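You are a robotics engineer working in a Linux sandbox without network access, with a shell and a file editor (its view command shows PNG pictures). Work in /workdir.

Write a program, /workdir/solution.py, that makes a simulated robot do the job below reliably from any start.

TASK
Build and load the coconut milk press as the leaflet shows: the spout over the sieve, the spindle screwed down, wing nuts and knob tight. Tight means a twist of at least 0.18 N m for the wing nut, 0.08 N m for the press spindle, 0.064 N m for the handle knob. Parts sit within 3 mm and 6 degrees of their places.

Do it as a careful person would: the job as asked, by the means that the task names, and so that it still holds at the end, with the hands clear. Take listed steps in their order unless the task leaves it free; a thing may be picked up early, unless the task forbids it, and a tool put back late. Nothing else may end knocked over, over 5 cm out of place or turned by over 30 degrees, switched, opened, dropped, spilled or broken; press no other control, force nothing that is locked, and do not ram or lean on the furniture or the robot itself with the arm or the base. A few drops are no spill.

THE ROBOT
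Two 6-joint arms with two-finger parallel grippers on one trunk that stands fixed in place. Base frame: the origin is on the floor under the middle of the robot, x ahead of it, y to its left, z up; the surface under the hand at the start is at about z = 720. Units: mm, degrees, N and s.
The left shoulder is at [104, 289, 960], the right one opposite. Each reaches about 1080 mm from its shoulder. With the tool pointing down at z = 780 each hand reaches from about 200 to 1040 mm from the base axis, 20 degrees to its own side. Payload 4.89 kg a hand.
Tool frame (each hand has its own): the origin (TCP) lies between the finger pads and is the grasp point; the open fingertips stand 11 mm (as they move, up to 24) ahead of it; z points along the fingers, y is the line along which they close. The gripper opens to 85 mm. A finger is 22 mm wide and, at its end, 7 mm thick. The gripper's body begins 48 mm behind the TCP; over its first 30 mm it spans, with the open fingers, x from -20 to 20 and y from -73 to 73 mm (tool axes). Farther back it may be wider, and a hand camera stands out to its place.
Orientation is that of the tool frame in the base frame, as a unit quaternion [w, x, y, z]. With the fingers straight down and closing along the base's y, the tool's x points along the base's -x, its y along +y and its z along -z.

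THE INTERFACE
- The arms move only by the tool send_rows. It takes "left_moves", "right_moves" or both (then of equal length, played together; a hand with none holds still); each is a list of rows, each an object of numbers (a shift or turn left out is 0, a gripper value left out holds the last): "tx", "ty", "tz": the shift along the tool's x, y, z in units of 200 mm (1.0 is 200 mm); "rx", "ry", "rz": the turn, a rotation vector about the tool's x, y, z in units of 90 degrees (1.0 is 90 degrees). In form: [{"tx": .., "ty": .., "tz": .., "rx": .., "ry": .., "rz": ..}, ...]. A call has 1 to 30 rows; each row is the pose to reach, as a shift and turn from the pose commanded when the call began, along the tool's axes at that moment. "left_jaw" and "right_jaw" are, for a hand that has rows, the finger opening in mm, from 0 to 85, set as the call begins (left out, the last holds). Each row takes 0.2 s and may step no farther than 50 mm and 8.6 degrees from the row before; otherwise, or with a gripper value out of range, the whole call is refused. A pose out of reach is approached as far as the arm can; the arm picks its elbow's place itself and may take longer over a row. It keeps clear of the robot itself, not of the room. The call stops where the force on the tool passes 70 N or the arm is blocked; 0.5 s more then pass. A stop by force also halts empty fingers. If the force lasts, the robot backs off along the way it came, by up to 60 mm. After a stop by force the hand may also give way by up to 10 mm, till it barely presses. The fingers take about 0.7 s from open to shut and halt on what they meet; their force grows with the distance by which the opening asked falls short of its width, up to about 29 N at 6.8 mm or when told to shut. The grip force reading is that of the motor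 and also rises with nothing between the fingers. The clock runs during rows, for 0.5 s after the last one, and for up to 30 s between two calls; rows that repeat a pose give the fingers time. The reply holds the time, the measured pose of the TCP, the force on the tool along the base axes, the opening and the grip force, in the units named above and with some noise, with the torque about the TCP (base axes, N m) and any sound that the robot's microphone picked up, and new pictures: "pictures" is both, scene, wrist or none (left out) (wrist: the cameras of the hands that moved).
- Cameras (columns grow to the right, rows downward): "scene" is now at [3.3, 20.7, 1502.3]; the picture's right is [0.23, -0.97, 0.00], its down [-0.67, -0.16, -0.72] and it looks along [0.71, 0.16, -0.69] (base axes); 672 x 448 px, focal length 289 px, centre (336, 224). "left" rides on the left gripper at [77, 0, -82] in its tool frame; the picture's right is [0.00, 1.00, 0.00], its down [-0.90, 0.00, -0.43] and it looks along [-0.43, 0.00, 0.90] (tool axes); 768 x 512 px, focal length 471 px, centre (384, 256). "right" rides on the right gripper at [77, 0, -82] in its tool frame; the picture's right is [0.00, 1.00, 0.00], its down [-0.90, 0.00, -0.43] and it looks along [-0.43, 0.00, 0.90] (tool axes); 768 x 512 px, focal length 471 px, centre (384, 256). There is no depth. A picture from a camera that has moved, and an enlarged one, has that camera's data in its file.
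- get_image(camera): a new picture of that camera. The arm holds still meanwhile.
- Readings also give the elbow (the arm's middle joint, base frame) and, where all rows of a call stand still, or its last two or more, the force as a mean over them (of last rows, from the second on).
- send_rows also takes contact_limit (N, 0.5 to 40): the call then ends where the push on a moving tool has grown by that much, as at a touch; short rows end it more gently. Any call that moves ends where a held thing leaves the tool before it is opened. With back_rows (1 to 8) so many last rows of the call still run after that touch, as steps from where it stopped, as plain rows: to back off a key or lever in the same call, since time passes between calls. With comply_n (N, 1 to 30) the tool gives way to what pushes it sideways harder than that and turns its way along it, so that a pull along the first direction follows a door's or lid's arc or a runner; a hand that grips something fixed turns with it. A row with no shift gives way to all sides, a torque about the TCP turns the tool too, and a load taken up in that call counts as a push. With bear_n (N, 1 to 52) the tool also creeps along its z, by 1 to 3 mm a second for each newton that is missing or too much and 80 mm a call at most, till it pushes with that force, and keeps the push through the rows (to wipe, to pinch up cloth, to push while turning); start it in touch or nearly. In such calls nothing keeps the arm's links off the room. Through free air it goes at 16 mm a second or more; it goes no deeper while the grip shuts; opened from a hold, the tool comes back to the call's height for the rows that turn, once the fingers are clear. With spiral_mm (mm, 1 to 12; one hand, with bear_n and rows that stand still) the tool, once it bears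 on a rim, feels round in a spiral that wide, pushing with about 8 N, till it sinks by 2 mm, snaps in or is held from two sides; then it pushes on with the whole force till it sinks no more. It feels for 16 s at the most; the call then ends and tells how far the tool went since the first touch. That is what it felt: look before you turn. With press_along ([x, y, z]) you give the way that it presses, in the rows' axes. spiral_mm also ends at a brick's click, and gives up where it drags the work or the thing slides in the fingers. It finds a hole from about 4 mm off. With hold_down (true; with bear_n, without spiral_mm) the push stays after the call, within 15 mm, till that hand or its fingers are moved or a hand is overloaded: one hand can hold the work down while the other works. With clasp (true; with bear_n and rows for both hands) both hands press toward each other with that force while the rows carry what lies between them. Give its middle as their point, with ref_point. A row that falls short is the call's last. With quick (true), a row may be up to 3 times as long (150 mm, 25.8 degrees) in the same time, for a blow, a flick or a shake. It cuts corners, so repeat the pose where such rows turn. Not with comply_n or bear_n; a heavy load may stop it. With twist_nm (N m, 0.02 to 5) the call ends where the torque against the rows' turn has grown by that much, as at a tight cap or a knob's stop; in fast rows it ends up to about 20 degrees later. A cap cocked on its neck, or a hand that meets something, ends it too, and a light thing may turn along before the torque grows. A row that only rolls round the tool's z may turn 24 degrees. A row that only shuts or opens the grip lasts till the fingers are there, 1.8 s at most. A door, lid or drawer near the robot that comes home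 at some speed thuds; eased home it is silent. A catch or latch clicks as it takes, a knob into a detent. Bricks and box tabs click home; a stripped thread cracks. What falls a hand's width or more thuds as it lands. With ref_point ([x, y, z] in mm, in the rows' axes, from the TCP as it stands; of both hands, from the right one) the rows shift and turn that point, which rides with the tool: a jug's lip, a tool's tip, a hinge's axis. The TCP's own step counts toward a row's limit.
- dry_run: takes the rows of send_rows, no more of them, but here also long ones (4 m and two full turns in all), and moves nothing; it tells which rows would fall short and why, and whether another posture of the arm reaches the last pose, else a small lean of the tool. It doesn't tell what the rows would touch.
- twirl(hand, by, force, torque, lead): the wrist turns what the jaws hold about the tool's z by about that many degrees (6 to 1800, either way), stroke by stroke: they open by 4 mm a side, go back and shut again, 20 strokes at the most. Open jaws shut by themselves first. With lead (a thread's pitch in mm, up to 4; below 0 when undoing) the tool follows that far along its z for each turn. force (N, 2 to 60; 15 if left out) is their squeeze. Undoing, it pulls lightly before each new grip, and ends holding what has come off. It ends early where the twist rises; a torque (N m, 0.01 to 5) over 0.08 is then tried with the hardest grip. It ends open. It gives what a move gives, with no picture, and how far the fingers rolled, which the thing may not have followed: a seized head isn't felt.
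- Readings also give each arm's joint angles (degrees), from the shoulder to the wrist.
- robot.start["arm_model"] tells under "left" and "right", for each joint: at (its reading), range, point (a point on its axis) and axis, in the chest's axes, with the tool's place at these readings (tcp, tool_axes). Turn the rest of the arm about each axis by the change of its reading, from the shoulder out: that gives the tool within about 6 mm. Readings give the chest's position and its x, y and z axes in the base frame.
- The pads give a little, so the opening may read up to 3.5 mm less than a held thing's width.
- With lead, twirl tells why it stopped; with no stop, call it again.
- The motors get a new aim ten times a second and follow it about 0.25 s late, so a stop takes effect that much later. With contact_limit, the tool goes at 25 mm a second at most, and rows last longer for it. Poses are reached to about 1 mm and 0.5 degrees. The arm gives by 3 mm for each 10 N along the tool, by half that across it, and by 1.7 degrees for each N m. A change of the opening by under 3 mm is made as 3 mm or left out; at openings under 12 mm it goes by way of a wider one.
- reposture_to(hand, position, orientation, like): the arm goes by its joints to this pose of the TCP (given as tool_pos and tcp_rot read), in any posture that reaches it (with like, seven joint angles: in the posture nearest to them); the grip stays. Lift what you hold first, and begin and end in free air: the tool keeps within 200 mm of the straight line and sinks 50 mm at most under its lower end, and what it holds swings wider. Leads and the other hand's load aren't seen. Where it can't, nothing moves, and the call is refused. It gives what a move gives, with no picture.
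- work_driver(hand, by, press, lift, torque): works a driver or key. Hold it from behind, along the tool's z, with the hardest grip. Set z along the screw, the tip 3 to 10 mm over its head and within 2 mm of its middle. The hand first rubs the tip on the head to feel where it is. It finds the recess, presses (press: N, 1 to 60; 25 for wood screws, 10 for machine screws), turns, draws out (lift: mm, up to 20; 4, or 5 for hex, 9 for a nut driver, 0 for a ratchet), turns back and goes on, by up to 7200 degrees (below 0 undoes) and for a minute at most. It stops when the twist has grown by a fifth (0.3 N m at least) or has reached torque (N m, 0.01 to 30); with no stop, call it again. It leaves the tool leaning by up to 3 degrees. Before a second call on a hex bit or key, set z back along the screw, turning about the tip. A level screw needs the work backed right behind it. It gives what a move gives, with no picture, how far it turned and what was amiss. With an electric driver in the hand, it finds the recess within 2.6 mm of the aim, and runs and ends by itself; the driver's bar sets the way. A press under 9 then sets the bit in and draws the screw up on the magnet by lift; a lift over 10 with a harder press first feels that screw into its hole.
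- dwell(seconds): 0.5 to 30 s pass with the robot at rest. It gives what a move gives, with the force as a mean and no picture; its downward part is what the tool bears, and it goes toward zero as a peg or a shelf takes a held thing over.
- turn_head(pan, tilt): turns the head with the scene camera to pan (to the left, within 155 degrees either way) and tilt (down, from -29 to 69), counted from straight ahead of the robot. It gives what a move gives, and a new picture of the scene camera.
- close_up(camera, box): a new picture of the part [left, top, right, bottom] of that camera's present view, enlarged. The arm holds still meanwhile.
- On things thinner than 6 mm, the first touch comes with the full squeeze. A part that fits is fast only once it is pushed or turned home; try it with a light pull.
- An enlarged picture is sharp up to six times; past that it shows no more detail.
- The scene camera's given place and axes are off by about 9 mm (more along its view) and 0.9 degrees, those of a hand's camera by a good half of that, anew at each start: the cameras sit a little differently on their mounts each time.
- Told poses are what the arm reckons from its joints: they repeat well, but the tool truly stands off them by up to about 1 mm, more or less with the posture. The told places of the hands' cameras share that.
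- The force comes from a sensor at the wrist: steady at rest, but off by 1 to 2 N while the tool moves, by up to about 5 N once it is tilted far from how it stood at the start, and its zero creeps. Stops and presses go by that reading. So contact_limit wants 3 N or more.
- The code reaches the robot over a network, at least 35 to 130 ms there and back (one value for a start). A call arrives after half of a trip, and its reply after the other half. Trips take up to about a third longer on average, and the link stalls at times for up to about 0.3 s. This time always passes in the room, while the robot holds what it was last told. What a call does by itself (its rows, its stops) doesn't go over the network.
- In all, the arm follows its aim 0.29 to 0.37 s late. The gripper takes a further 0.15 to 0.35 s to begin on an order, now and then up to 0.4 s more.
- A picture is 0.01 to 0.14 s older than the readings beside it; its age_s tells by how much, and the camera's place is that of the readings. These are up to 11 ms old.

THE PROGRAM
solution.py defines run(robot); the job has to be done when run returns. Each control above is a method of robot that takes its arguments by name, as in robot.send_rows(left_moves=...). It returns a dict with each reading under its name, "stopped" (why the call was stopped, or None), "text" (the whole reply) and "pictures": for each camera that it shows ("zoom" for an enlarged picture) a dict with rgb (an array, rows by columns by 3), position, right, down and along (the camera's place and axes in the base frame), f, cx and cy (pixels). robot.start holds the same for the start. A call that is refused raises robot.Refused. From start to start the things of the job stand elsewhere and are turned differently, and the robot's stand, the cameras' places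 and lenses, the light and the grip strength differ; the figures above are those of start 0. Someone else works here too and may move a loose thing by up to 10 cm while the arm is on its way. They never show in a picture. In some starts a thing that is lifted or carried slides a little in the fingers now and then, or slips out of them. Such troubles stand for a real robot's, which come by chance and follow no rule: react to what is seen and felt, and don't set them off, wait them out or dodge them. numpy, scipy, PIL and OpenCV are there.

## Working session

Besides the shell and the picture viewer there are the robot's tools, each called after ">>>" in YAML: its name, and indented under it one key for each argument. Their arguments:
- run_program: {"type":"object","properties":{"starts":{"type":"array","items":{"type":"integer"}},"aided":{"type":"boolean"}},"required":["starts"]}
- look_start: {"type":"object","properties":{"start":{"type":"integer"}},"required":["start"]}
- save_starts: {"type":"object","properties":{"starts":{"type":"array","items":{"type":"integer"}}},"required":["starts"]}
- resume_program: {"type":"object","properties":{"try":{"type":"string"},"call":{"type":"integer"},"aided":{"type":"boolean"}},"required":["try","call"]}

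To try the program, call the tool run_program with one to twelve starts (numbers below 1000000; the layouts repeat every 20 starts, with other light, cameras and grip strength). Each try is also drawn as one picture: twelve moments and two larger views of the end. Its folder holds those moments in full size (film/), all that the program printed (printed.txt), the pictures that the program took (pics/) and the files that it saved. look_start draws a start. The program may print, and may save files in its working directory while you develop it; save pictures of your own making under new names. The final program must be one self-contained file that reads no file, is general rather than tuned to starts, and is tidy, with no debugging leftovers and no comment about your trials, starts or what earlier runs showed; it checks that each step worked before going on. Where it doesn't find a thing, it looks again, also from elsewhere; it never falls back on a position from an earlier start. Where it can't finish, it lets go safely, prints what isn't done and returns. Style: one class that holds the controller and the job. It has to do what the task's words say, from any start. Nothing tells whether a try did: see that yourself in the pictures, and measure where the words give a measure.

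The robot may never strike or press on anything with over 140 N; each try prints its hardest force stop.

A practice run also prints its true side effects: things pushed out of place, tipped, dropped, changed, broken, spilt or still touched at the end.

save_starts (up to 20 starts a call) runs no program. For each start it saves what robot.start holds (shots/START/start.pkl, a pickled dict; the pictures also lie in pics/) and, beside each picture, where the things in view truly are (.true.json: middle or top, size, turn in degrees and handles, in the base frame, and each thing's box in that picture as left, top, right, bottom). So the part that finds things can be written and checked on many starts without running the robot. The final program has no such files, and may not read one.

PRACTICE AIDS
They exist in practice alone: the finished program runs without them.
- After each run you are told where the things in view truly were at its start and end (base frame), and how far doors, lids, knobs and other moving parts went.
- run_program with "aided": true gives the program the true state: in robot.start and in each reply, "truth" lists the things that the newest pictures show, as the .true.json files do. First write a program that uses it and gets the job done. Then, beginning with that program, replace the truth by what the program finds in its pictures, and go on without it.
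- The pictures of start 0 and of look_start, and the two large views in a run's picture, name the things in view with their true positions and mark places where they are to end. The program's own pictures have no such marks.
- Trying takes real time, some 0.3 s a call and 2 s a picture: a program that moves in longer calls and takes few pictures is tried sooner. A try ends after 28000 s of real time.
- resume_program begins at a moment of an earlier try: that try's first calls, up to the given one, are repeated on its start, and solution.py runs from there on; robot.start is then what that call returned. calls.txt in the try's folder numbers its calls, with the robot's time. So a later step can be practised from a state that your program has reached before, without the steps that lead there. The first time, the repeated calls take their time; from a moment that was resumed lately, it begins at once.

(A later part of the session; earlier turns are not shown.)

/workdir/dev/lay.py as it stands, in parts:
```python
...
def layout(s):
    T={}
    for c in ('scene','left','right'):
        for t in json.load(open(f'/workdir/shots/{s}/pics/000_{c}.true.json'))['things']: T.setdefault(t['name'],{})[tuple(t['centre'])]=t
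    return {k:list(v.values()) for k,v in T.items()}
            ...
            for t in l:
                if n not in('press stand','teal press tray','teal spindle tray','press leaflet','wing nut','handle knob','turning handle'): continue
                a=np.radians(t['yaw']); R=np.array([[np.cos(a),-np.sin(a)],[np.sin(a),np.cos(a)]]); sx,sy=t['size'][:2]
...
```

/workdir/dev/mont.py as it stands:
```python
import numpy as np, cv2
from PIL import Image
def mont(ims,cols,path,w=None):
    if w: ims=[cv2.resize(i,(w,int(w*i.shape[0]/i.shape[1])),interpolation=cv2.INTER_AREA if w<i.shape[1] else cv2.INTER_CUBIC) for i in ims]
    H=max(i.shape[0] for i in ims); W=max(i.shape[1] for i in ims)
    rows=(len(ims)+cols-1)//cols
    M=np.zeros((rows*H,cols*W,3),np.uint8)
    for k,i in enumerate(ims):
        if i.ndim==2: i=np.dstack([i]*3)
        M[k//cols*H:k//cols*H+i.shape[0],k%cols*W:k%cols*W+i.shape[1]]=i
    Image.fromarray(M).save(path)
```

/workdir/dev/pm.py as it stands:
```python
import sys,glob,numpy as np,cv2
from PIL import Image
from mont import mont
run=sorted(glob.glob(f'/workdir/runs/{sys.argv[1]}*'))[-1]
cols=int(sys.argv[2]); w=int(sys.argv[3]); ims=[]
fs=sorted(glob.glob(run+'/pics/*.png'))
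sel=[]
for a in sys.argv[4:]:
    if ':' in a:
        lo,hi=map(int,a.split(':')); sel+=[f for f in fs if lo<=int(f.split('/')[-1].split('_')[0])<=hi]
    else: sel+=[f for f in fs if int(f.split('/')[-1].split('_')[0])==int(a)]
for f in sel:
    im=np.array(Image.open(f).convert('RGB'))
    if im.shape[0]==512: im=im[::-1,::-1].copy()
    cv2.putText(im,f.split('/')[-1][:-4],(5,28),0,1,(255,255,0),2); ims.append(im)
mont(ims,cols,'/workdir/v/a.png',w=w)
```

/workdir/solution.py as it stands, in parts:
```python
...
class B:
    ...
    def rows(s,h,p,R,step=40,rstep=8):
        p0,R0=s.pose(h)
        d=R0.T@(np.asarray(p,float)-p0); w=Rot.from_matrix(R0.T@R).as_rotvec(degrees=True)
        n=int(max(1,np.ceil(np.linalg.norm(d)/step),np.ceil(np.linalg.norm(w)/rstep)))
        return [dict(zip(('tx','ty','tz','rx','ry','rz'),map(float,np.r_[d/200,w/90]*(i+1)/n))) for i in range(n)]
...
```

View /workdir/v/a.png

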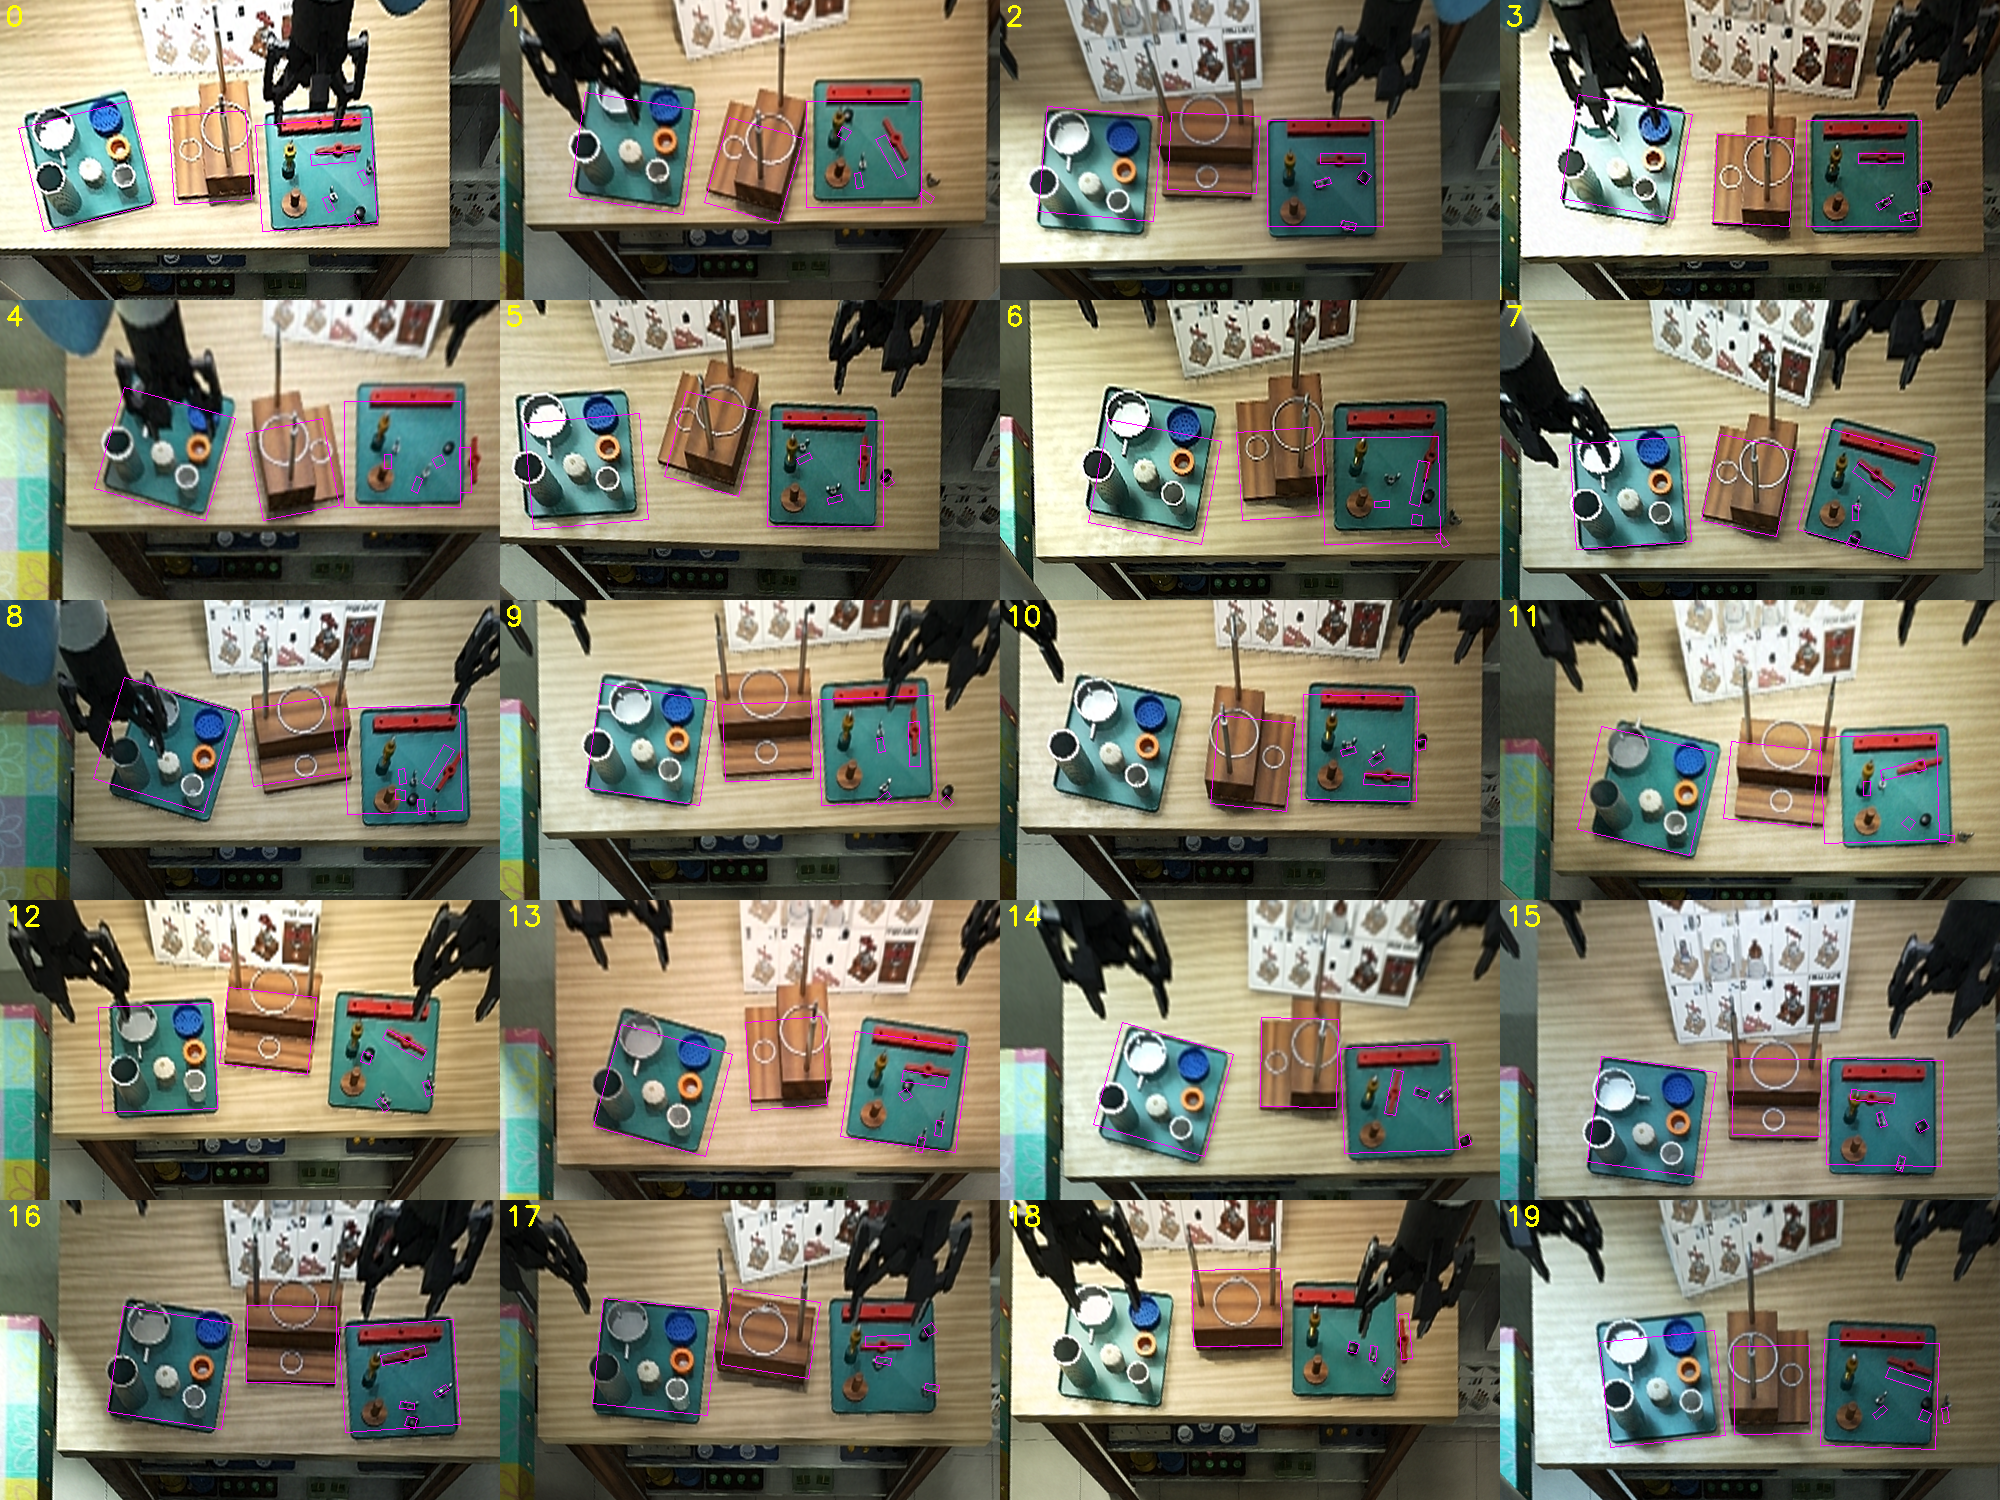

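```bash
cd /workdir/dev; ls ../runs/005_start0/pics | grep png | tr '\n' ' '; python3 - <<'EOF'
import pickle
V=pickle.load(open('/workdir/runs/005_start0/views.pkl','rb'))
print(type(V),len(V)); 
for v in (V if isinstance(V,list) else V.items()): print([ (x if isinstance(x,(str,int,float)) else type(x).__name__) for x in v] if not isinstance(v,dict) else v.keys())
EOF
```

```text
000_left.png 000_right.png 000_scene.png 005_left.png 006_zoom.png 007_zoom.png 008_zoom.png 009_zoom.png 010_zoom.png 011_zoom.png 012_zoom.png 013_zoom.png 014_zoom.png 018_left.png 019_zoom.png 021_left.png 022_zoom.png 024_left.png 025_zoom.png 028_left.png 029_zoom.png 031_left.png 032_zoom.png 034_left.png 036_zoom.png 038_left.png 039_zoom.png 042_left.png 043_zoom.png 045_left.png 046_zoom.png 048_left.png 049_zoom.png 052_left.png 053_zoom.png 055_left.png 056_zoom.png 060_right.png 061_zoom.png 063_right.png 064_zoom.png 067_right.png 068_zoom.png 070_right.png 071_zoom.png 073_right.png 075_zoom.png 077_right.png 078_zoom.png 080_right.png 081_zoom.png 084_right.png 085_zoom.png 087_right.png 088_zoom.png 091_right.png 092_zoom.png 094_right.png 095_zoom.png 097_right.png 098_zoom.png 101_right.png 102_zoom.png 104_right.png 105_zoom.png <class 'dict'> 62
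['leaf', 'dict']
['leaf0', 'dict']
['leaf1', 'dict']
['leaf2', 'dict']
['leaf3', 'dict']
['leaf4', 'dict']
['leaf5', 'dict']
['leaf6', 'dict']
['leaf7', 'dict']
['leaf8', 'dict']
['catch beaker_0_w', 'dict']
['catch beaker_0', 'dict']
['catch beaker_1_w', 'dict']
['catch beaker_1', 'dict']
['milk sieve_0_w', 'dict']
['milk sieve_0', 'dict']
['milk sieve_1_w', 'dict']
['milk sieve_1', 'dict']
['drip pan_0_w', 'dict']
['drip pan_0', 'dict']
['drip pan_1_w', 'dict']
['drip pan_1', 'dict']
['strainer dish_0_w', 'dict']
['strainer dish_0', 'dict']
['strainer dish_1_w', 'dict']
['strainer dish_1', 'dict']
['press cylinder_0_w', 'dict']
['press cylinder_0', 'dict']
['press cylinder_1_w', 'dict']
['press cylinder_1', 'dict']
['coconut bundle_0_w', 'dict']
['coconut bundle_0', 'dict']
['coconut bundle_1_w', 'dict']
['coconut bundle_1', 'dict']
['wooden plunger0_0_w', 'dict']
['wooden plunger0_0', 'dict']
['wooden plunger0_1_w', 'dict']
['wooden plunger0_1', 'dict']
['cross beam0_0_w', 'dict']
['cross beam0_0', 'dict']
['cross beam0_1_w', 'dict']
['cross beam0_1', 'dict']
['turning handle0_0_w', 'dict']
['turning handle0_0', 'dict']
['turning handle0_1_w', 'dict']
['turning handle0_1', 'dict']
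['wing nut0_0_w', 'dict']
['wing nut0_0', 'dict']
['wing nut0_1_w', 'dict']
['wing nut0_1', 'dict']
['wing nut1_0_w', 'dict']
['wing nut1_0', 'dict']
['wing nut1_1_w', 'dict']
['wing nut1_1', 'dict']
['press spindle0_0_w', 'dict']
['press spindle0_0', 'dict']
['press spindle0_1_w', 'dict']
['press spindle0_1', 'dict']
['handle knob0_0_w', 'dict']
['handle knob0_0', 'dict']
['handle knob0_1_w', 'dict']
['handle knob0_1', 'dict']
```

```bash
cd /workdir/dev; python3 pm.py 005 6 330 19 22 25 29 32 36 39 43 46 49 53 56 61 64 68 71 75 78 81 85 95 98 102 105
```

```text
(no output)
```

View /workdir/v/a.png

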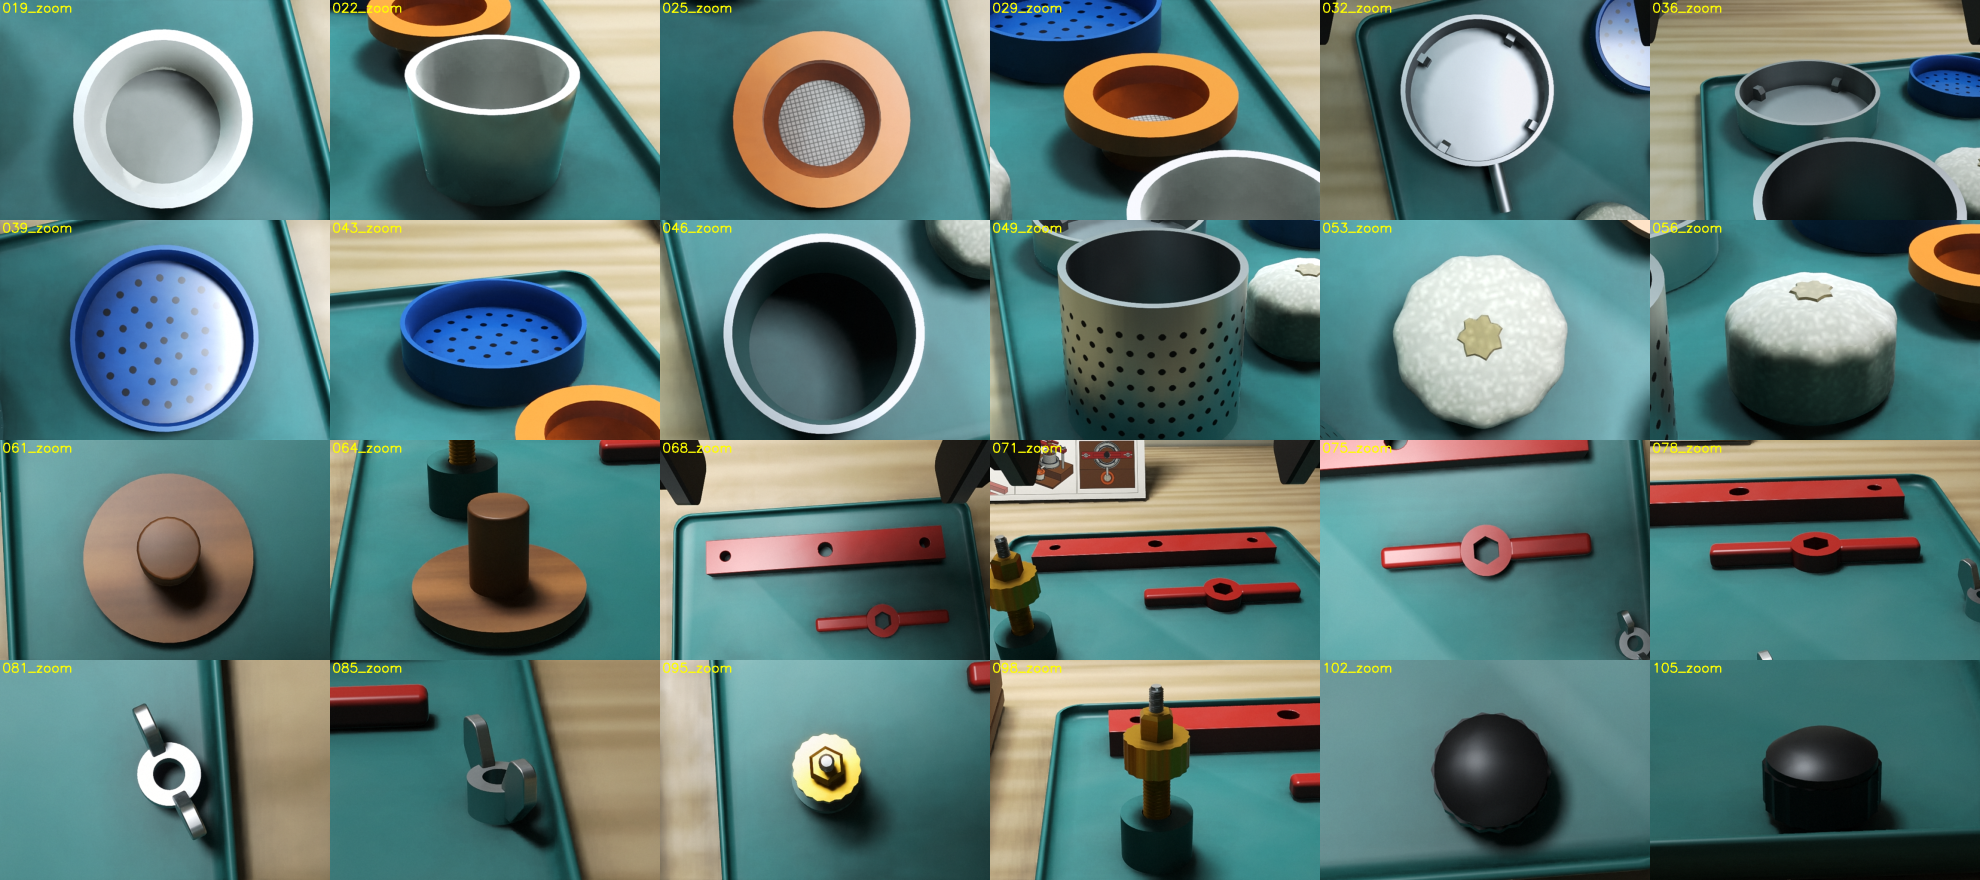

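```bash
cd /workdir/dev; python3 - <<'EOF'
from lay import *
from mont import mont
ims=[]
for s in range(20):
    L=layout(s); t=L['teal spindle tray'][0]; a=np.radians(t['yaw']); R=np.array([[np.cos(a),-np.sin(a)],[np.sin(a),np.cos(a)]]); c=np.array(t['centre'][:2])
    out=f'{s:2d} {t["size"][:2]}'
    im=np.full((400,400,3),255,np.uint8); f=lambda P:np.int32(np.round((np.asarray(P)*[1,-1]+[180,200])*16))
    def box(q,ang,sx,sy,col):
        b=np.radians(ang); Q=np.array([[1,1],[1,-1],[-1,-1],[-1,1]])*[sx/2,sy/2]@np.array([[np.cos(b),np.sin(b)],[-np.sin(b),np.cos(b)]])+q
        cv2.polylines(im,[f(Q)],True,col,1,cv2.LINE_AA,4)
    def cir(q,r,col): cv2.circle(im,tuple(map(int,f(q))),int(r*16),col,1,cv2.LINE_AA,4)
    box([0,0],0,275,300,(0,128,128)); box([0,0],0,267,292,(0,128,128))
    for n in ('wing nut','turning handle','handle knob','wooden plunger','press spindle','cross beam'):
        for p in L[n]:
            q=(np.array(p['centre'][:2])-c)@R; y=p['yaw']-t['yaw']
            if n in('wing nut','turning handle','handle knob'): out+=f" | {n.split()[-1]} {q[0]:4.0f},{q[1]:4.0f} y{(y+90)%180-90:3.0f} z{p['foot_top_z'][0]-720:.0f}"+(f" TILT{p['tilt']}" if p['tilt'] else '')
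            if n=='wing nut': cir(q,8.5,(0,0,0)); box(q,y,38,4,(0,0,0))
            elif n=='turning handle': cir(q,14,(255,0,0)); box(q,y,116,12,(255,0,0))
            elif n=='cross beam': box(q,y,210,30,(255,0,0))
            else: cir(q,p['size'][0]/2,(100,50,0))
    cv2.putText(im,str(s),(5,25),0,0.9,(0,0,255),2); ims.append(im); print(out)
mont(ims,5,'/workdir/v/a.png',w=380)
EOF
```

```text
 0 [275.0, 300.0] | nut  121, -16 y-69 z4 | nut   25, -79 y-70 z4 | handle   46,  40 y  0 z4 | knob   87,-126 y 24 z4
 1 [275.0, 300.0] | nut  -13, -67 y-80 z4 | nut  164,-108 y-36 z0 | handle   71,  -4 y-61 z4 | knob  -51,  55 y 59 z4
 2 [275.0, 300.0] | nut   -6, -23 y 16 z4 | nut   60,-134 y-14 z4 | handle   45,  40 y  0 z4 | knob  102,  -9 y 53 z4
 3 [275.0, 300.0] | nut   52, -78 y 32 z4 | nut  113,-113 y 11 z4 | handle   45,  40 y  0 z4 | knob  156, -38 y-71 z0
 4 [275.0, 300.0] | nut   38, -79 y 68 z4 | nut  -37, -18 y 89 z4 | handle  165, -40 y-89 z0 | knob   95, -18 y-63 z4
 5 [275.0, 300.0] | nut   25, -67 y 17 z4 | nut  -54,  39 y 26 z4 | handle  104,  14 y 88 z4 | knob  162, -21 y-52 z0
 6 [275.0, 300.0] | nut  156,-132 y-56 z0 | nut    0, -36 y  0 z4 | handle   98,  17 y 77 z4 | knob   91, -79 y -4 z4
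 7 [275.0, 300.0] | nut  -17, -56 y-75 z4 | nut  124,  33 y-82 z4 | handle    7,  36 y-23 z4 | knob   -3,-132 y-10 z4
 8 [275.0, 300.0] | nut   43,-124 y-89 z4 | nut   -5, -44 y-85 z4 | handle   88, -21 y 56 z4 | knob  -10, -92 y 86 z4
 9 [275.0, 300.0] | nut    8,  14 y-82 z4 | nut   12,-126 y 37 z4 | handle   96,  13 y 89 z4 | knob  174,-142 y 41 z0
10 [275.0, 300.0] | nut  -31, -10 y 19 z4 | nut   44, -29 y 35 z4 | handle   70, -83 y -2 z4 | knob  157,  11 y-86 z0
11 [275.0, 300.0] | nut  -35,   1 y 88 z4 | nut  168,-136 y -5 z0 | handle   61,  46 y 12 z4 | knob   71, -93 y-43 z4Traceback (most recent call last):
  File "<stdin>", line 5, in <module>
KeyError: 'teal spindle tray'
```

View /workdir/v/a.png

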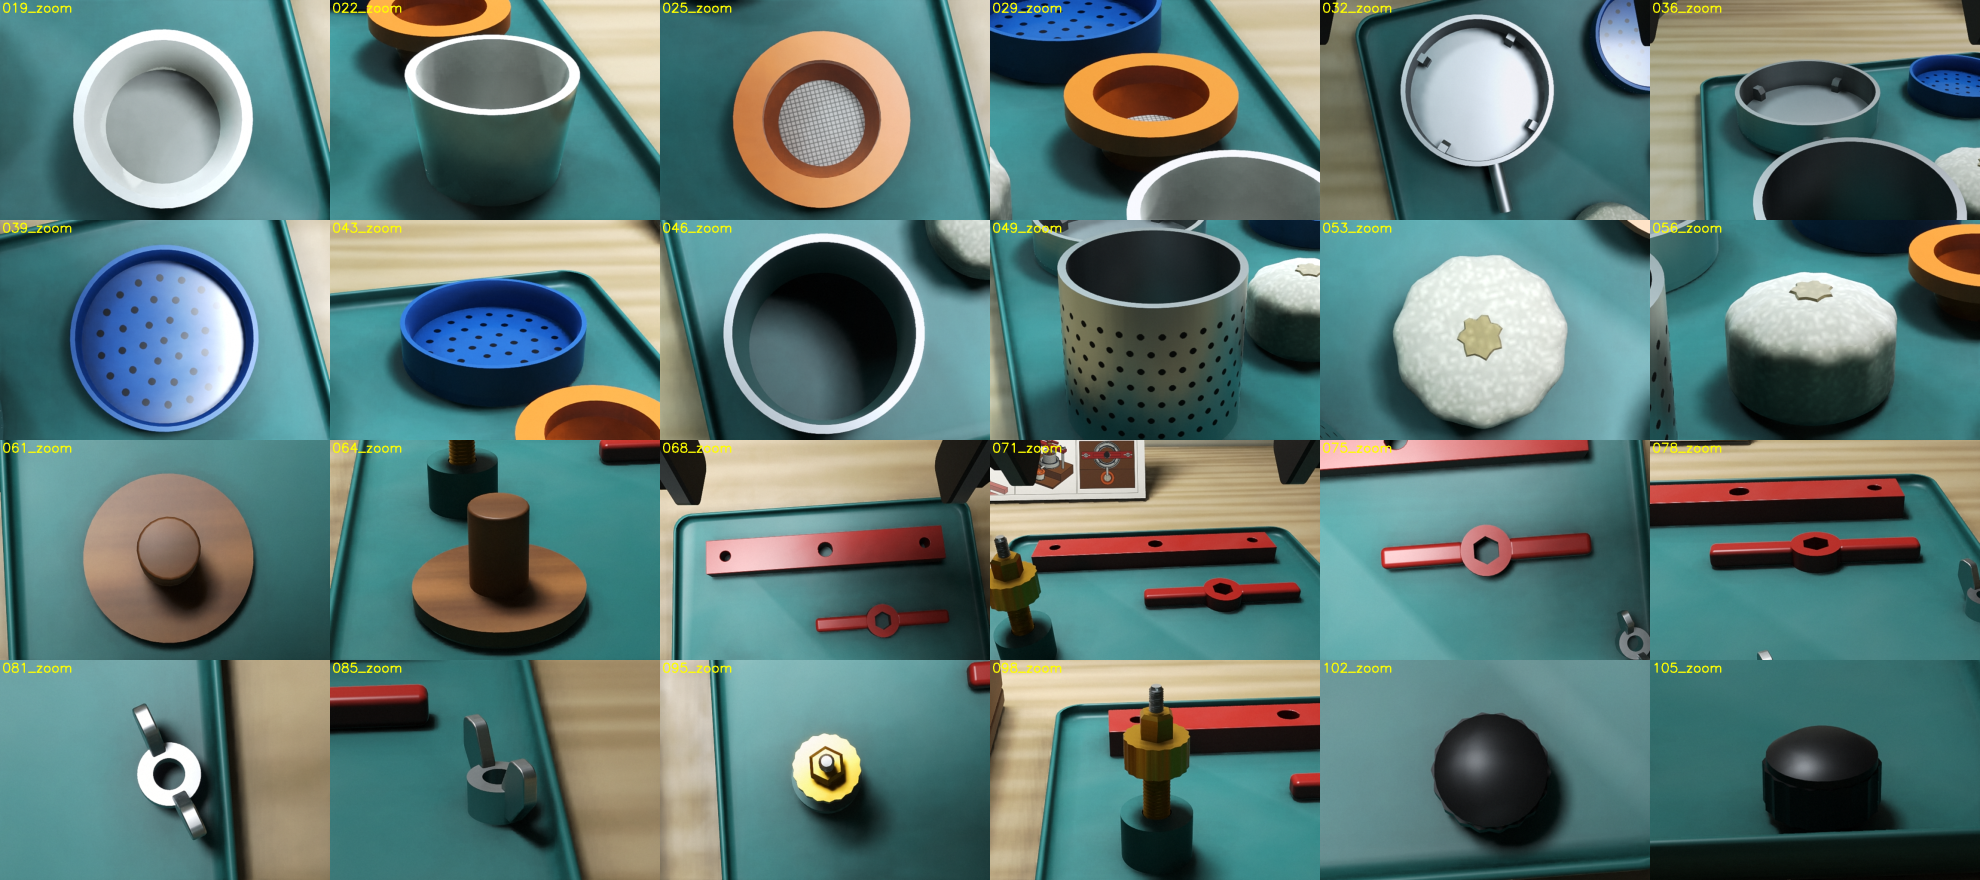

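```bash
cd /workdir/dev; python3 - <<'EOF'
from lay import *
from mont import mont
ims=[]
for s in range(20):
    L=layout(s)
    if 'teal spindle tray' not in L:
        print(s,list(L)); b=L['cross beam'][0]; a=np.radians(b['yaw']); t=dict(yaw=b['yaw'],centre=np.array(b['centre'][:2])-105*np.array([-np.sin(a),np.cos(a)]),size=[0,0])
    else: t=L['teal spindle tray'][0]
    a=np.radians(t['yaw']); R=np.array([[np.cos(a),-np.sin(a)],[np.sin(a),np.cos(a)]]); c=np.array(t['centre'][:2])
    out=f'{s:2d} '
    im=np.full((400,400,3),255,np.uint8); f=lambda P:np.int32(np.round((np.asarray(P)*[1,-1]+[180,200])*16))
    def box(q,ang,sx,sy,col):
        b=np.radians(ang); Q=np.array([[1,1],[1,-1],[-1,-1],[-1,1]])*[sx/2,sy/2]@np.array([[np.cos(b),np.sin(b)],[-np.sin(b),np.cos(b)]])+q
        cv2.polylines(im,[f(Q)],True,col,1,cv2.LINE_AA,4)
    def cir(q,r,col): cv2.circle(im,tuple(map(int,f(q))),int(r*16),col,1,cv2.LINE_AA,4)
    box([0,0],0,275,300,(0,128,128)); box([0,0],0,267,292,(0,128,128))
    for n in ('wing nut','turning handle','handle knob','wooden plunger','press spindle','cross beam'):
        for p in L[n]:
            q=(np.array(p['centre'][:2])-c)@R; y=p['yaw']-t['yaw']
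            if n in('wing nut','turning handle','handle knob'): out+=f" | {n.split()[-1]} {q[0]:4.0f},{q[1]:4.0f} y{(y+90)%180-90:3.0f} z{p['foot_top_z'][0]-720:.0f}"+(f" TILT{p['tilt']}" if p['tilt'] else '')
            if n=='wing nut': cir(q,8.5,(0,0,0)); box(q,y,38,4,(0,0,0))
            elif n=='turning handle': cir(q,14,(255,0,0)); box(q,y,116,12,(255,0,0))
            elif n=='cross beam': box(q,y,210,30,(255,0,0))
            else: cir(q,p['size'][0]/2,(100,50,0))
    cv2.putText(im,str(s),(5,25),0,0.9,(0,0,255),2); ims.append(im)
    if s>11: print(out)
mont(ims,5,'/workdir/v/a.png',w=340)
EOF
```

```text
12 ['press stand', 'catch beaker', 'milk sieve', 'drip pan', 'strainer dish', 'press cylinder', 'coconut bundle', 'wooden plunger', 'cross beam', 'turning handle', 'wing nut', 'press spindle', 'handle knob', 'teal press tray']
12  | nut   14,-131 y-48 z4 | nut  126, -77 y-68 z4 | handle   58,  30 y-25 z4 | knob  -38, -13 y 75 z4
13  | nut   99, -81 y-87 z4 | nut   58,-129 y 86 z4 | handle   45,  41 y  0 z4 | knob    1,  -7 y 42 z4
14  | nut   57,  13 y-19 z4 | nut  112,   2 y 40 z4 | handle  -14,  17 y 77 z4 | knob  165,-116 y-73 z0
15  | nut   -7, -17 y-72 z4 | nut   44,-131 y 77 z3 TILT2 | handle  -31,  41 y -4 z4 | knob   99, -32 y 28 z4
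16  | nut   15, -78 y -8 z4 | nut  105, -46 y 29 z4 | handle   14,  52 y  8 z4 | knob   22,-122 y 69 z4
17 ['press stand', 'catch beaker', 'milk sieve', 'drip pan', 'strainer dish', 'press cylinder', 'coconut bundle', 'wooden plunger', 'cross beam', 'turning handle', 'wing nut', 'press spindle', 'handle knob', 'teal press tray']
17  | nut  111,-103 y-10 z4 | nut  -13, -31 y -9 z4 | handle   -1,  21 y  1 z4 | knob  110,  48 y-59 z4
18 ['press stand', 'catch beaker', 'milk sieve', 'drip pan', 'strainer dish', 'press cylinder', 'coconut bundle', 'wooden plunger', 'cross beam', 'turning handle', 'wing nut', 'press spindle', 'handle knob']
18  | nut  109, -39 y 86 z4 | nut  147, -95 y 59 z4 | handle  191,   8 y-83 z0 | knob   57, -26 y 77 z4
19  | nut    2, -46 y 43 z4 | nut  172, -48 y-80 z0 | handle   74,  42 y-16 z4 | knob  119, -52 y 71 z4
```

View /workdir/v/a.png

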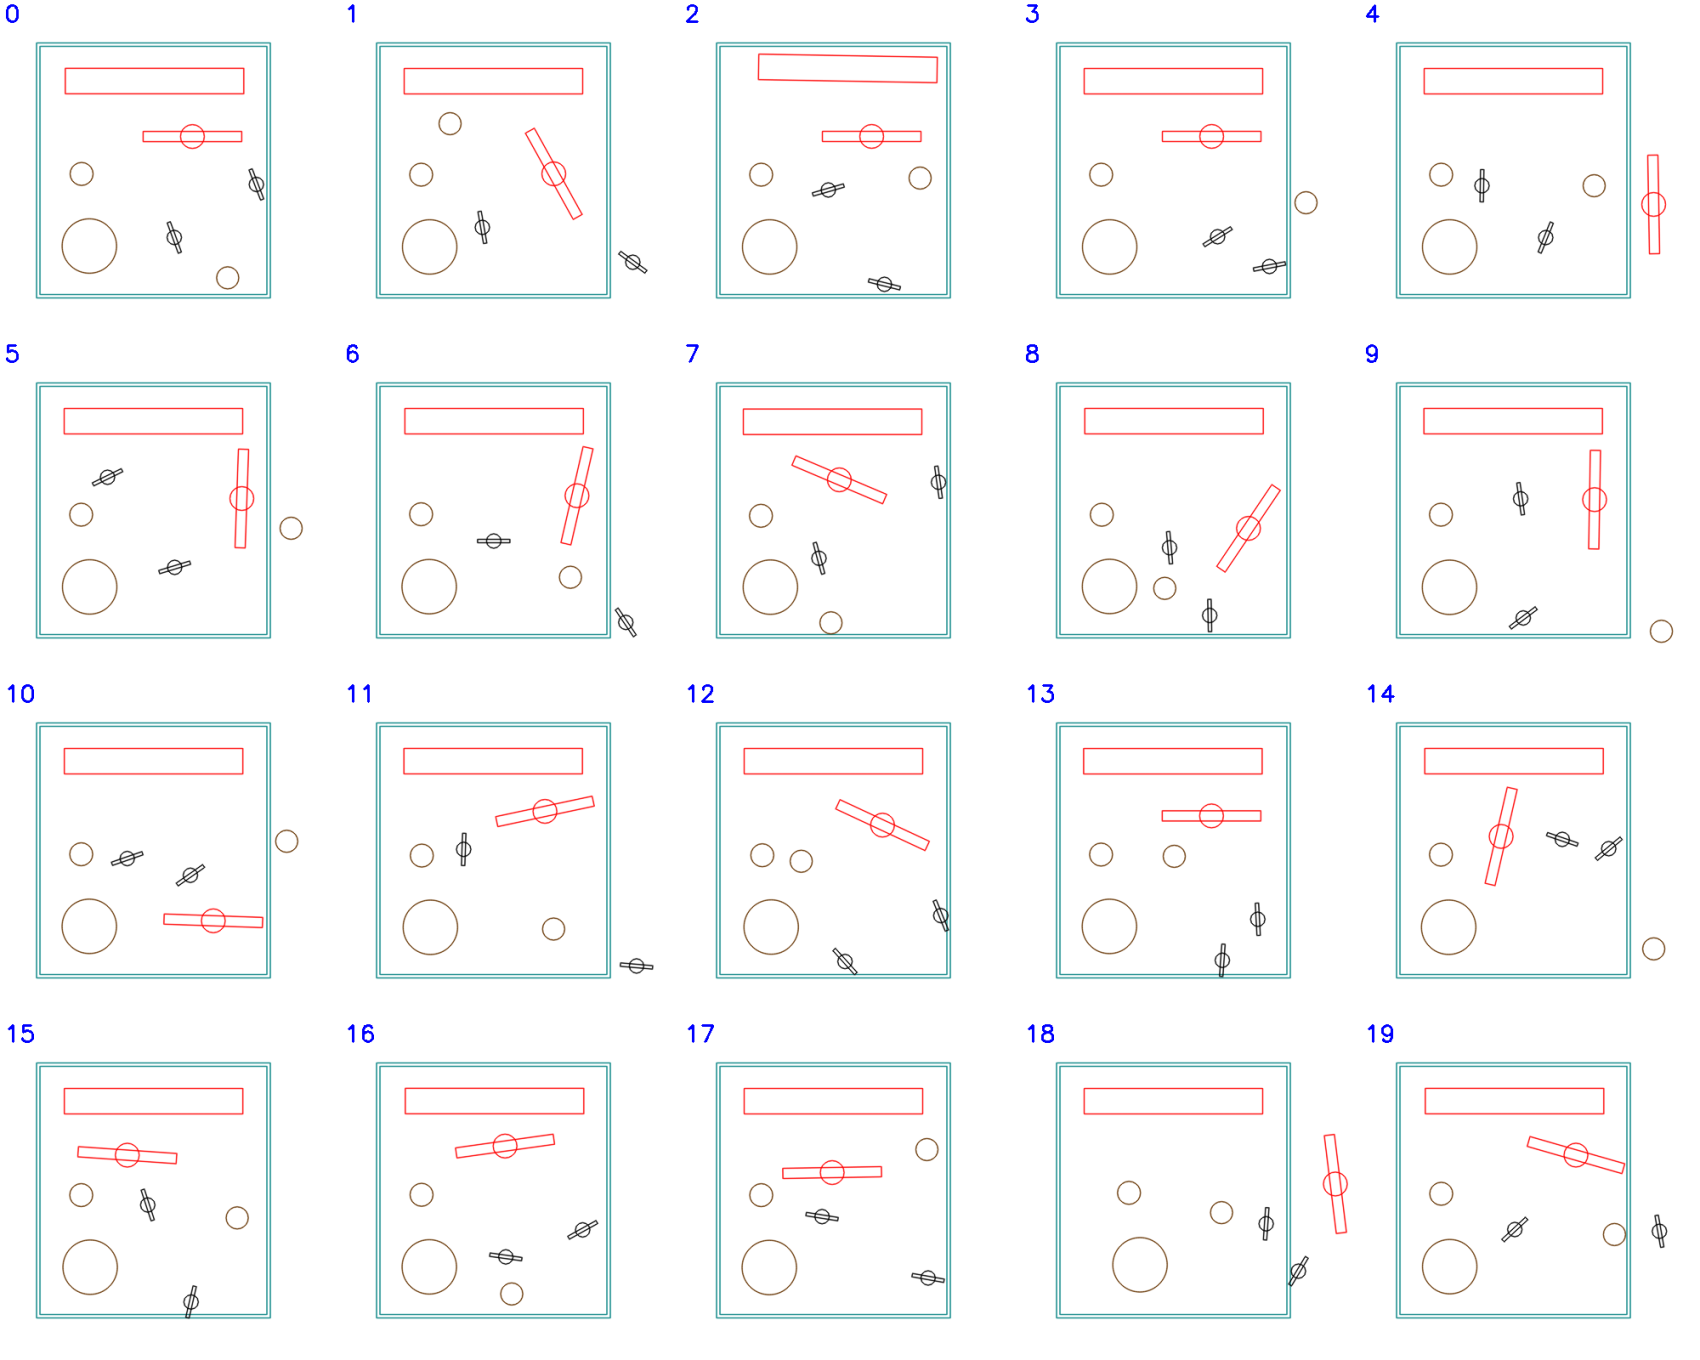

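```bash
cd /workdir; ls runs/017_start7/pics | head -8; cat runs/017_start7/pics/359_zoom.json; echo; cat runs/017_start7/pics/358_right.json; echo; df -h /workdir | tail -1; du -sh runs; python3 -c "import cv2,scipy,numpy;print(cv2.__version__,scipy.__version__,numpy.__version__)"; python3 --version; python3 - <<'EOF'
import pickle
V=pickle.load(open('/workdir/runs/005_start0/views.pkl','rb'))
p=V['wing nut0_0']; print({k:(v if k!='rgb' else v.shape) for k,v in p.items()})
p=V['wing nut0_0_w']; print({k:(v if k!='rgb' else v.shape) for k,v in p.items()})
EOF
```

```text
351_right.json
351_right.png
354_right.json
354_right.png
358_right.json
358_right.png
359_zoom.json
359_zoom.png
{"position": [673.3, -340.8, 1100.7], "right": [-0.8467, 0.5321, 0.0023], "down": [0.4802, 0.7623, 0.4339], "along": [0.2291, 0.3685, -0.901], "f": 1057.1, "cx": 398.6, "cy": 42.9, "age_s": 0.031}
{"position": [673.2, -340.8, 1100.8], "right": [-0.8467, 0.5321, 0.0026], "down": [0.4804, 0.7623, 0.4338], "along": [0.2287, 0.3685, -0.9011], "f": 471.1, "cx": 384.0, "cy": 256.0, "age_s": 0.042}
/dev/vda        252G  1.8G   80G   3% /
362M	runs
4.12.0 1.16.1 2.3.5
Python 3.13.15
{'position': array([ 709.5, -244.5, 1031.8]), 'right': array([-4.e-04,  1.e+00,  1.e-03]), 'down': array([9.950e-01, 4.000e-04, 1.002e-01]), 'along': array([ 0.1002,  0.001 , -0.995 ]), 'f': 2622.0, 'cx': 390.1, 'cy': 269.4, 'age_s': 0.031, 'rgb': (512, 768, 3)}
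{'position': array([ 709.5, -244.7, 1031.7]), 'right': array([-4.0e-04,  1.0e+00,  1.3e-03]), 'down': array([9.950e-01, 3.000e-04, 1.003e-01]), 'along': array([ 0.1003,  0.0013, -0.995 ]), 'f': 471.1, 'cx': 384.0, 'cy': 256.0, 'age_s': 0.044, 'rgb': (512, 768, 3)}
```

```bash
mkdir -p /workdir/dev/src; cd /workdir/dev; cat > kin.py <<'EOF'
import numpy as np
from scipy.spatial.transform import Rotation
UP = np.array([0.0, 0.0, 1.0])
def unit(v): return v / np.linalg.norm(v, axis=-1, keepdims=True)
def wrap(a, period=360.0): return (a + period / 2) % period - period / 2
def frame(position=(0, 0, 0), turn=(0, 0, 0)):
    pose = np.eye(4); pose[:3, :3] = Rotation.from_rotvec(turn, degrees=True).as_matrix(); pose[:3, 3] = position
    return pose
def level(x, y, z, yaw=0.0): return frame((x, y, z), (0, 0, yaw))
def pointing(yaw, lean=0.0): return frame(turn=(0, 0, yaw)) @ frame(turn=(0, 180 - lean, 0))
def raised(pose, dz): return frame((0, 0, dz)) @ pose
def heading(v): return np.degrees(np.arctan2(v[1], v[0]))
class K:
    def __init__(self, robot):
        self.robot = robot; self.state = robot.start; self.truth = robot.start.get('truth')
        self.arms = {}
        for hand in ('left', 'right'):
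            m = robot.start['arm_model'][hand]
            P = np.array(m['point']); n = np.array(m['axis'][1]); flat = lambda v: np.linalg.norm(np.cross(v, n))
            self.arms[hand] = dict(base=P[0] + robot.start['chest position'], span=flat(P[3] - P[1]) + flat(P[4] - P[3]), side=(P[5] - P[0]) @ n,
                link=abs((P[6] - P[5]) @ m['axis'][5]), hand=abs((m['tcp'] - P[5]) @ m['axis'][6]))
        self.aim = {h: self.tool(h) for h in self.arms}
    def call(self, name, **k):
        r = getattr(self.robot, name)(**k)
        if 'left_tool_pos' in r: self.state = r
        if r.get('truth'): self.truth = r['truth']
        return r
    def tool(self, hand):
        w, x, y, z = self.state[hand + '_tcp_rot']
        return frame(self.state[hand + '_tool_pos'], Rotation.from_quat([x, y, z, w]).as_rotvec(degrees=True))
    def wrist(self, hand, position, axis):
        a = self.arms[hand]
        w = position - a['hand'] * axis - a['base']
        phi = np.arctan2(w[1], w[0]) - np.arcsin(a['side'] / np.hypot(w[0], w[1]))
        n = np.array([-np.sin(phi), np.cos(phi), 0]); out = unit(np.cross(axis, n))
        return out, a['span'] - np.linalg.norm(np.cross(w - a['link'] * out, n))
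    def posture(self, hand, pose):
        out, slack = self.wrist(hand, pose[:3, 3], pose[:3, 2])
        return np.degrees(np.arctan2(out @ pose[:3, 1], -out @ pose[:3, 0])), slack
    def rolled(self, hand, position, axis, roll):
        out, _ = self.wrist(hand, position, axis)
        pose = frame(position); pose[:3, :3] = np.c_[-out, np.cross(out, axis), axis]
        return pose @ frame(turn=(0, 0, roll))
    def path(self, hand, a, b, step=45, rollstep=23):
        r0, r1 = self.posture(hand, a)[0], self.posture(hand, b)[0]
        swing = np.degrees(np.arccos(np.clip(a[:3, 2] @ b[:3, 2], -1, 1)))
        n = int(np.linalg.norm(b[:3, 3] - a[:3, 3]) / step) + 1
        while True:
            poses = [self.rolled(hand, a[:3, 3] + t * (b[:3, 3] - a[:3, 3]), unit(a[:3, 2] + t * (b[:3, 2] - a[:3, 2])), r0 + t * (r1 - r0)) for t in np.linspace(0, 1, n + 1)]
            R = Rotation.from_matrix(np.array(poses)[:, :3, :3])
            worst = np.degrees((R[:-1].inv() * R[1:]).magnitude().max())
            limit = rollstep if swing < 0.01 else 8.3
            if worst <= limit: return poses[1:]
            n = max(n + 1, int(n * worst / limit))
    def play(self, hand, poses, jaw=None, **opts):
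        for i in range(0, len(poses), 30):
            part = poses[i:i + 30]; inv = np.linalg.inv(self.aim[hand]); rows = []; last = np.zeros(3)
            for p in part:
                d = inv @ p; v = Rotation.from_matrix(d[:3, :3]).as_rotvec(degrees=True); size = np.linalg.norm(v)
                if np.linalg.norm(v - last) > 180: v = v * (size - 360) / size
                last = v
                rows.append(dict(zip(('tx', 'ty', 'tz', 'rx', 'ry', 'rz'), map(float, np.r_[d[:3, 3] / 200, v / 90]))))
            k = {hand + '_moves': rows, **opts}
            if jaw is not None and i == 0: k[hand + '_jaw'] = jaw
            r = self.call('send_rows', **k)
            self.aim[hand] = self.tool(hand) if r['stopped'] else part[-1]
            if r['stopped']: break
        return r
    def move(self, hand, *goals, jaw=None, step=45, **opts):
        poses = [self.aim[hand]]
        for g in goals: poses += self.path(hand, poses[-1], g, step)
        return self.play(hand, poses[1:] + poses[-1:], jaw, **opts)
EOF
cat > p3.py <<'EOF'
import pickle
def things(k):
    return k.truth['things'] if isinstance(k.truth, dict) else k.truth
def tipz(w): return float(np.interp(w,[0,12,25,40,56,70,85],[24.2,24.5,23.9,22.7,20.0,16.6,11]))
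def run(robot):
    k = K(robot); log = []; rng = np.random.default_rng(int(abs(k.tool('left')[0,3])*10))
    seen = {}
    def note():
        for t in things(k): 
            key = t['name']
            if key == 'wing nut': key += str(t['centre'])
            seen[key] = t
    note()
    def shot(tag, hand, X=None, half=40):
        p = k.call('get_image', camera=hand)['pictures'][hand]; note()
        rec = lambda p, z: log.append(dict(tag=tag, hand=hand, zoom=z, pic={**p, 'rgb': __import__('cv2').imencode('.png', p['rgb'])[1]}, tool=None if hand=='scene' else k.tool(hand), jaw=None if hand=='scene' else k.state[hand+'_gripper_width'], truth=things(k)))
        rec(p, False)
        if X is not None:
            d = np.asarray(X, float) - p['position']; z = d @ p['along']; u = p['cx'] + p['f'] * (d @ p['right']) / z; v = p['cy'] + p['f'] * (d @ p['down']) / z
            H, W = p['rgb'].shape[:2]; w = min(half * p['f'] / z, H / 2); u = np.clip(u, 1.5 * w, W - 1.5 * w); v = np.clip(v, w, H - w)
            rec(k.call('close_up', camera=hand, box=[float(b) for b in (u - 1.5 * w, v - w, u + 1.5 * w, v + w)])['pictures']['zoom'], True)
        if hand != 'scene':
            e = np.linalg.inv(k.aim[hand]) @ k.tool(hand)
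            print(tag, hand, 't', k.state['t'], 'err', e[:3, 3].round(2), Rotation.from_matrix(e[:3, :3]).as_rotvec(degrees=True).round(2), 'roll, slack', np.round(k.posture(hand, k.tool(hand)), 1), 'j', k.state[hand + '_joint angles'][3::3], k.state['stopped'], 'T', k.state[hand+'_wrist_torque'], 'F', k.state[hand+'_contact_force'])
    def view(hand, X, dist, roll, lean=0, off=0):
        X = np.array(X, float); out = unit((X - k.arms[hand]['base']) * [1, 1, 0])
        for l in range(lean, 50, 3):
            axis = out * np.sin(np.radians(l)) - UP * np.cos(np.radians(l))
            p = X - dist * axis - off * out
            if k.wrist(hand, p, axis)[1] > 20: return k.rolled(hand, p, axis, roll)
    park = {h: level(560, s * 560, 1080) @ pointing(0) for h, s in (('left', 1), ('right', -1))}
    for h in park: k.move(h, park[h])
    shot('scene', 'scene', [780, 50, 720], 420)
    st = seen['press stand']; c = np.r_[st['centre'][:2], 780]
    for hand, names in (('left', ['catch beaker', 'milk sieve', 'drip pan', 'strainer dish', 'press cylinder', 'coconut bundle']), ('right', ['wooden plunger', 'cross beam', 'turning handle', 'press spindle', 'handle knob'] + [n for n in seen if n.startswith('wing nut')])):
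        for roll in (-110, 0, 110):
            k.move(hand, view(hand, c + np.r_[rng.normal(0, 10, 2), 0], 290, roll)); shot(f'stand{roll}', hand)
        mid = np.mean([seen[n]['centre'] for n in names], 0); mid[2] = 724
        k.move(hand, view(hand, mid, 330, 0, 0, 30)); shot('tray0', hand)
        k.move(hand, view(hand, mid + np.r_[rng.normal(0, 30, 2), 0], 260, rng.uniform(-150, 150))); shot('tray1', hand)
        for n in names:
            t = seen[n]; jaw = {'catch beaker': 70, 'milk sieve': 72, 'drip pan': 20, 'strainer dish': 85, 'press cylinder': 85, 'coconut bundle': 72, 'wooden plunger': 36, 'cross beam': 44, 'turning handle': 42, 'press spindle': 42, 'handle knob': 40}.get(n, 30)
            for _ in range(200):
                lean = rng.choice([0, 0, 15, -15, 25, -25]); yaw = rng.uniform(-180, 180); xy = np.array(t['centre'][:2], float)
                if n in ('cross beam', 'turning handle') or n.startswith('wing'): yaw = t['yaw'] + rng.choice([0, 180])
                if n == 'drip pan':
                    a = np.radians(t['yaw']); xy += 17 * np.array([-np.sin(a), np.cos(a)]) + 50 * np.array([-np.sin(np.radians(yaw)), np.cos(np.radians(yaw))])
                g = level(*(xy + rng.normal(0, 1.5, 2)), max(t['foot_top_z'][1] + 25, 812 if lean or n != 'wooden plunger' else 0)) @ pointing(yaw, lean) @ frame((0, 0, -tipz(jaw)))
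                r, s = k.posture(hand, g)
                if abs(r) < 170 and k.posture(hand, raised(g, 60))[1] > 10: break
            else: continue
            now = k.aim[hand]
            k.move(hand, raised(now, max(0, 890 - now[2, 3])), raised(g, max(0, 890 - g[2, 3])), g, jaw=jaw)
            shot('hover ' + n, hand, t['centre'], max(t['size']) * 0.6 + 12)
        k.move(hand, raised(k.aim[hand], 60), park[hand], jaw=85)
    pickle.dump(log, open('log.pkl', 'wb'))
EOF
cat kin.py p3.py > ../solution.py; python3 - <<'EOF'
import pickle,types
from kin import *
st=pickle.load(open('/workdir/shots/0/start.pkl','rb'))
k=K(types.SimpleNamespace(start=st)); print(k.arms)
for h in k.arms:
    T=k.tool(h); r,s=k.posture(h,T); print(r,s,st[h+'_joint angles']); print(np.round(k.rolled(h,T[:3,3],T[:3,2],r)-T,3).max(), pointing(0).round(2)[:3,:3].tolist(), pointing(0,20).round(2)[:3,2])
    print(k.posture(h,T@frame(turn=(0,0,30))))
EOF
```

```text
{'left': {'base': array([ 60. , 420.1, 959.8]), 'span': np.float64(816.9589554700092), 'side': np.float64(-134.02138000000005), 'link': np.float64(100.01109999999994), 'hand': np.float64(242.08413000000002)}, 'right': {'base': array([  60. , -419.9,  959.8]), 'span': np.float64(817.0056366897418), 'side': np.float64(133.99546), 'link': np.float64(100.06566000000002), 'hand': np.float64(242.02425)}}
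18.666999046049373 250.19860418717758 [-18.7, 7.1, 0.0, 92.3, 99.4, 90.0, -18.7]
0.0 [[-1.0, 0.0, 0.0], [0.0, 1.0, 0.0], [-0.0, 0.0, -1.0]] [ 0.34  0.   -0.94]
(np.float64(48.66699904604937), np.float64(250.19860418717758))
24.18528514784548 236.66403503126298 [24.2, 18.2, 0.0, 89.6, 107.8, 90.0, 24.2]
0.0 [[-1.0, 0.0, 0.0], [0.0, 1.0, 0.0], [-0.0, 0.0, -1.0]] [ 0.34  0.   -0.94]
(np.float64(54.18528514784547), np.float64(236.66403503126298))
```

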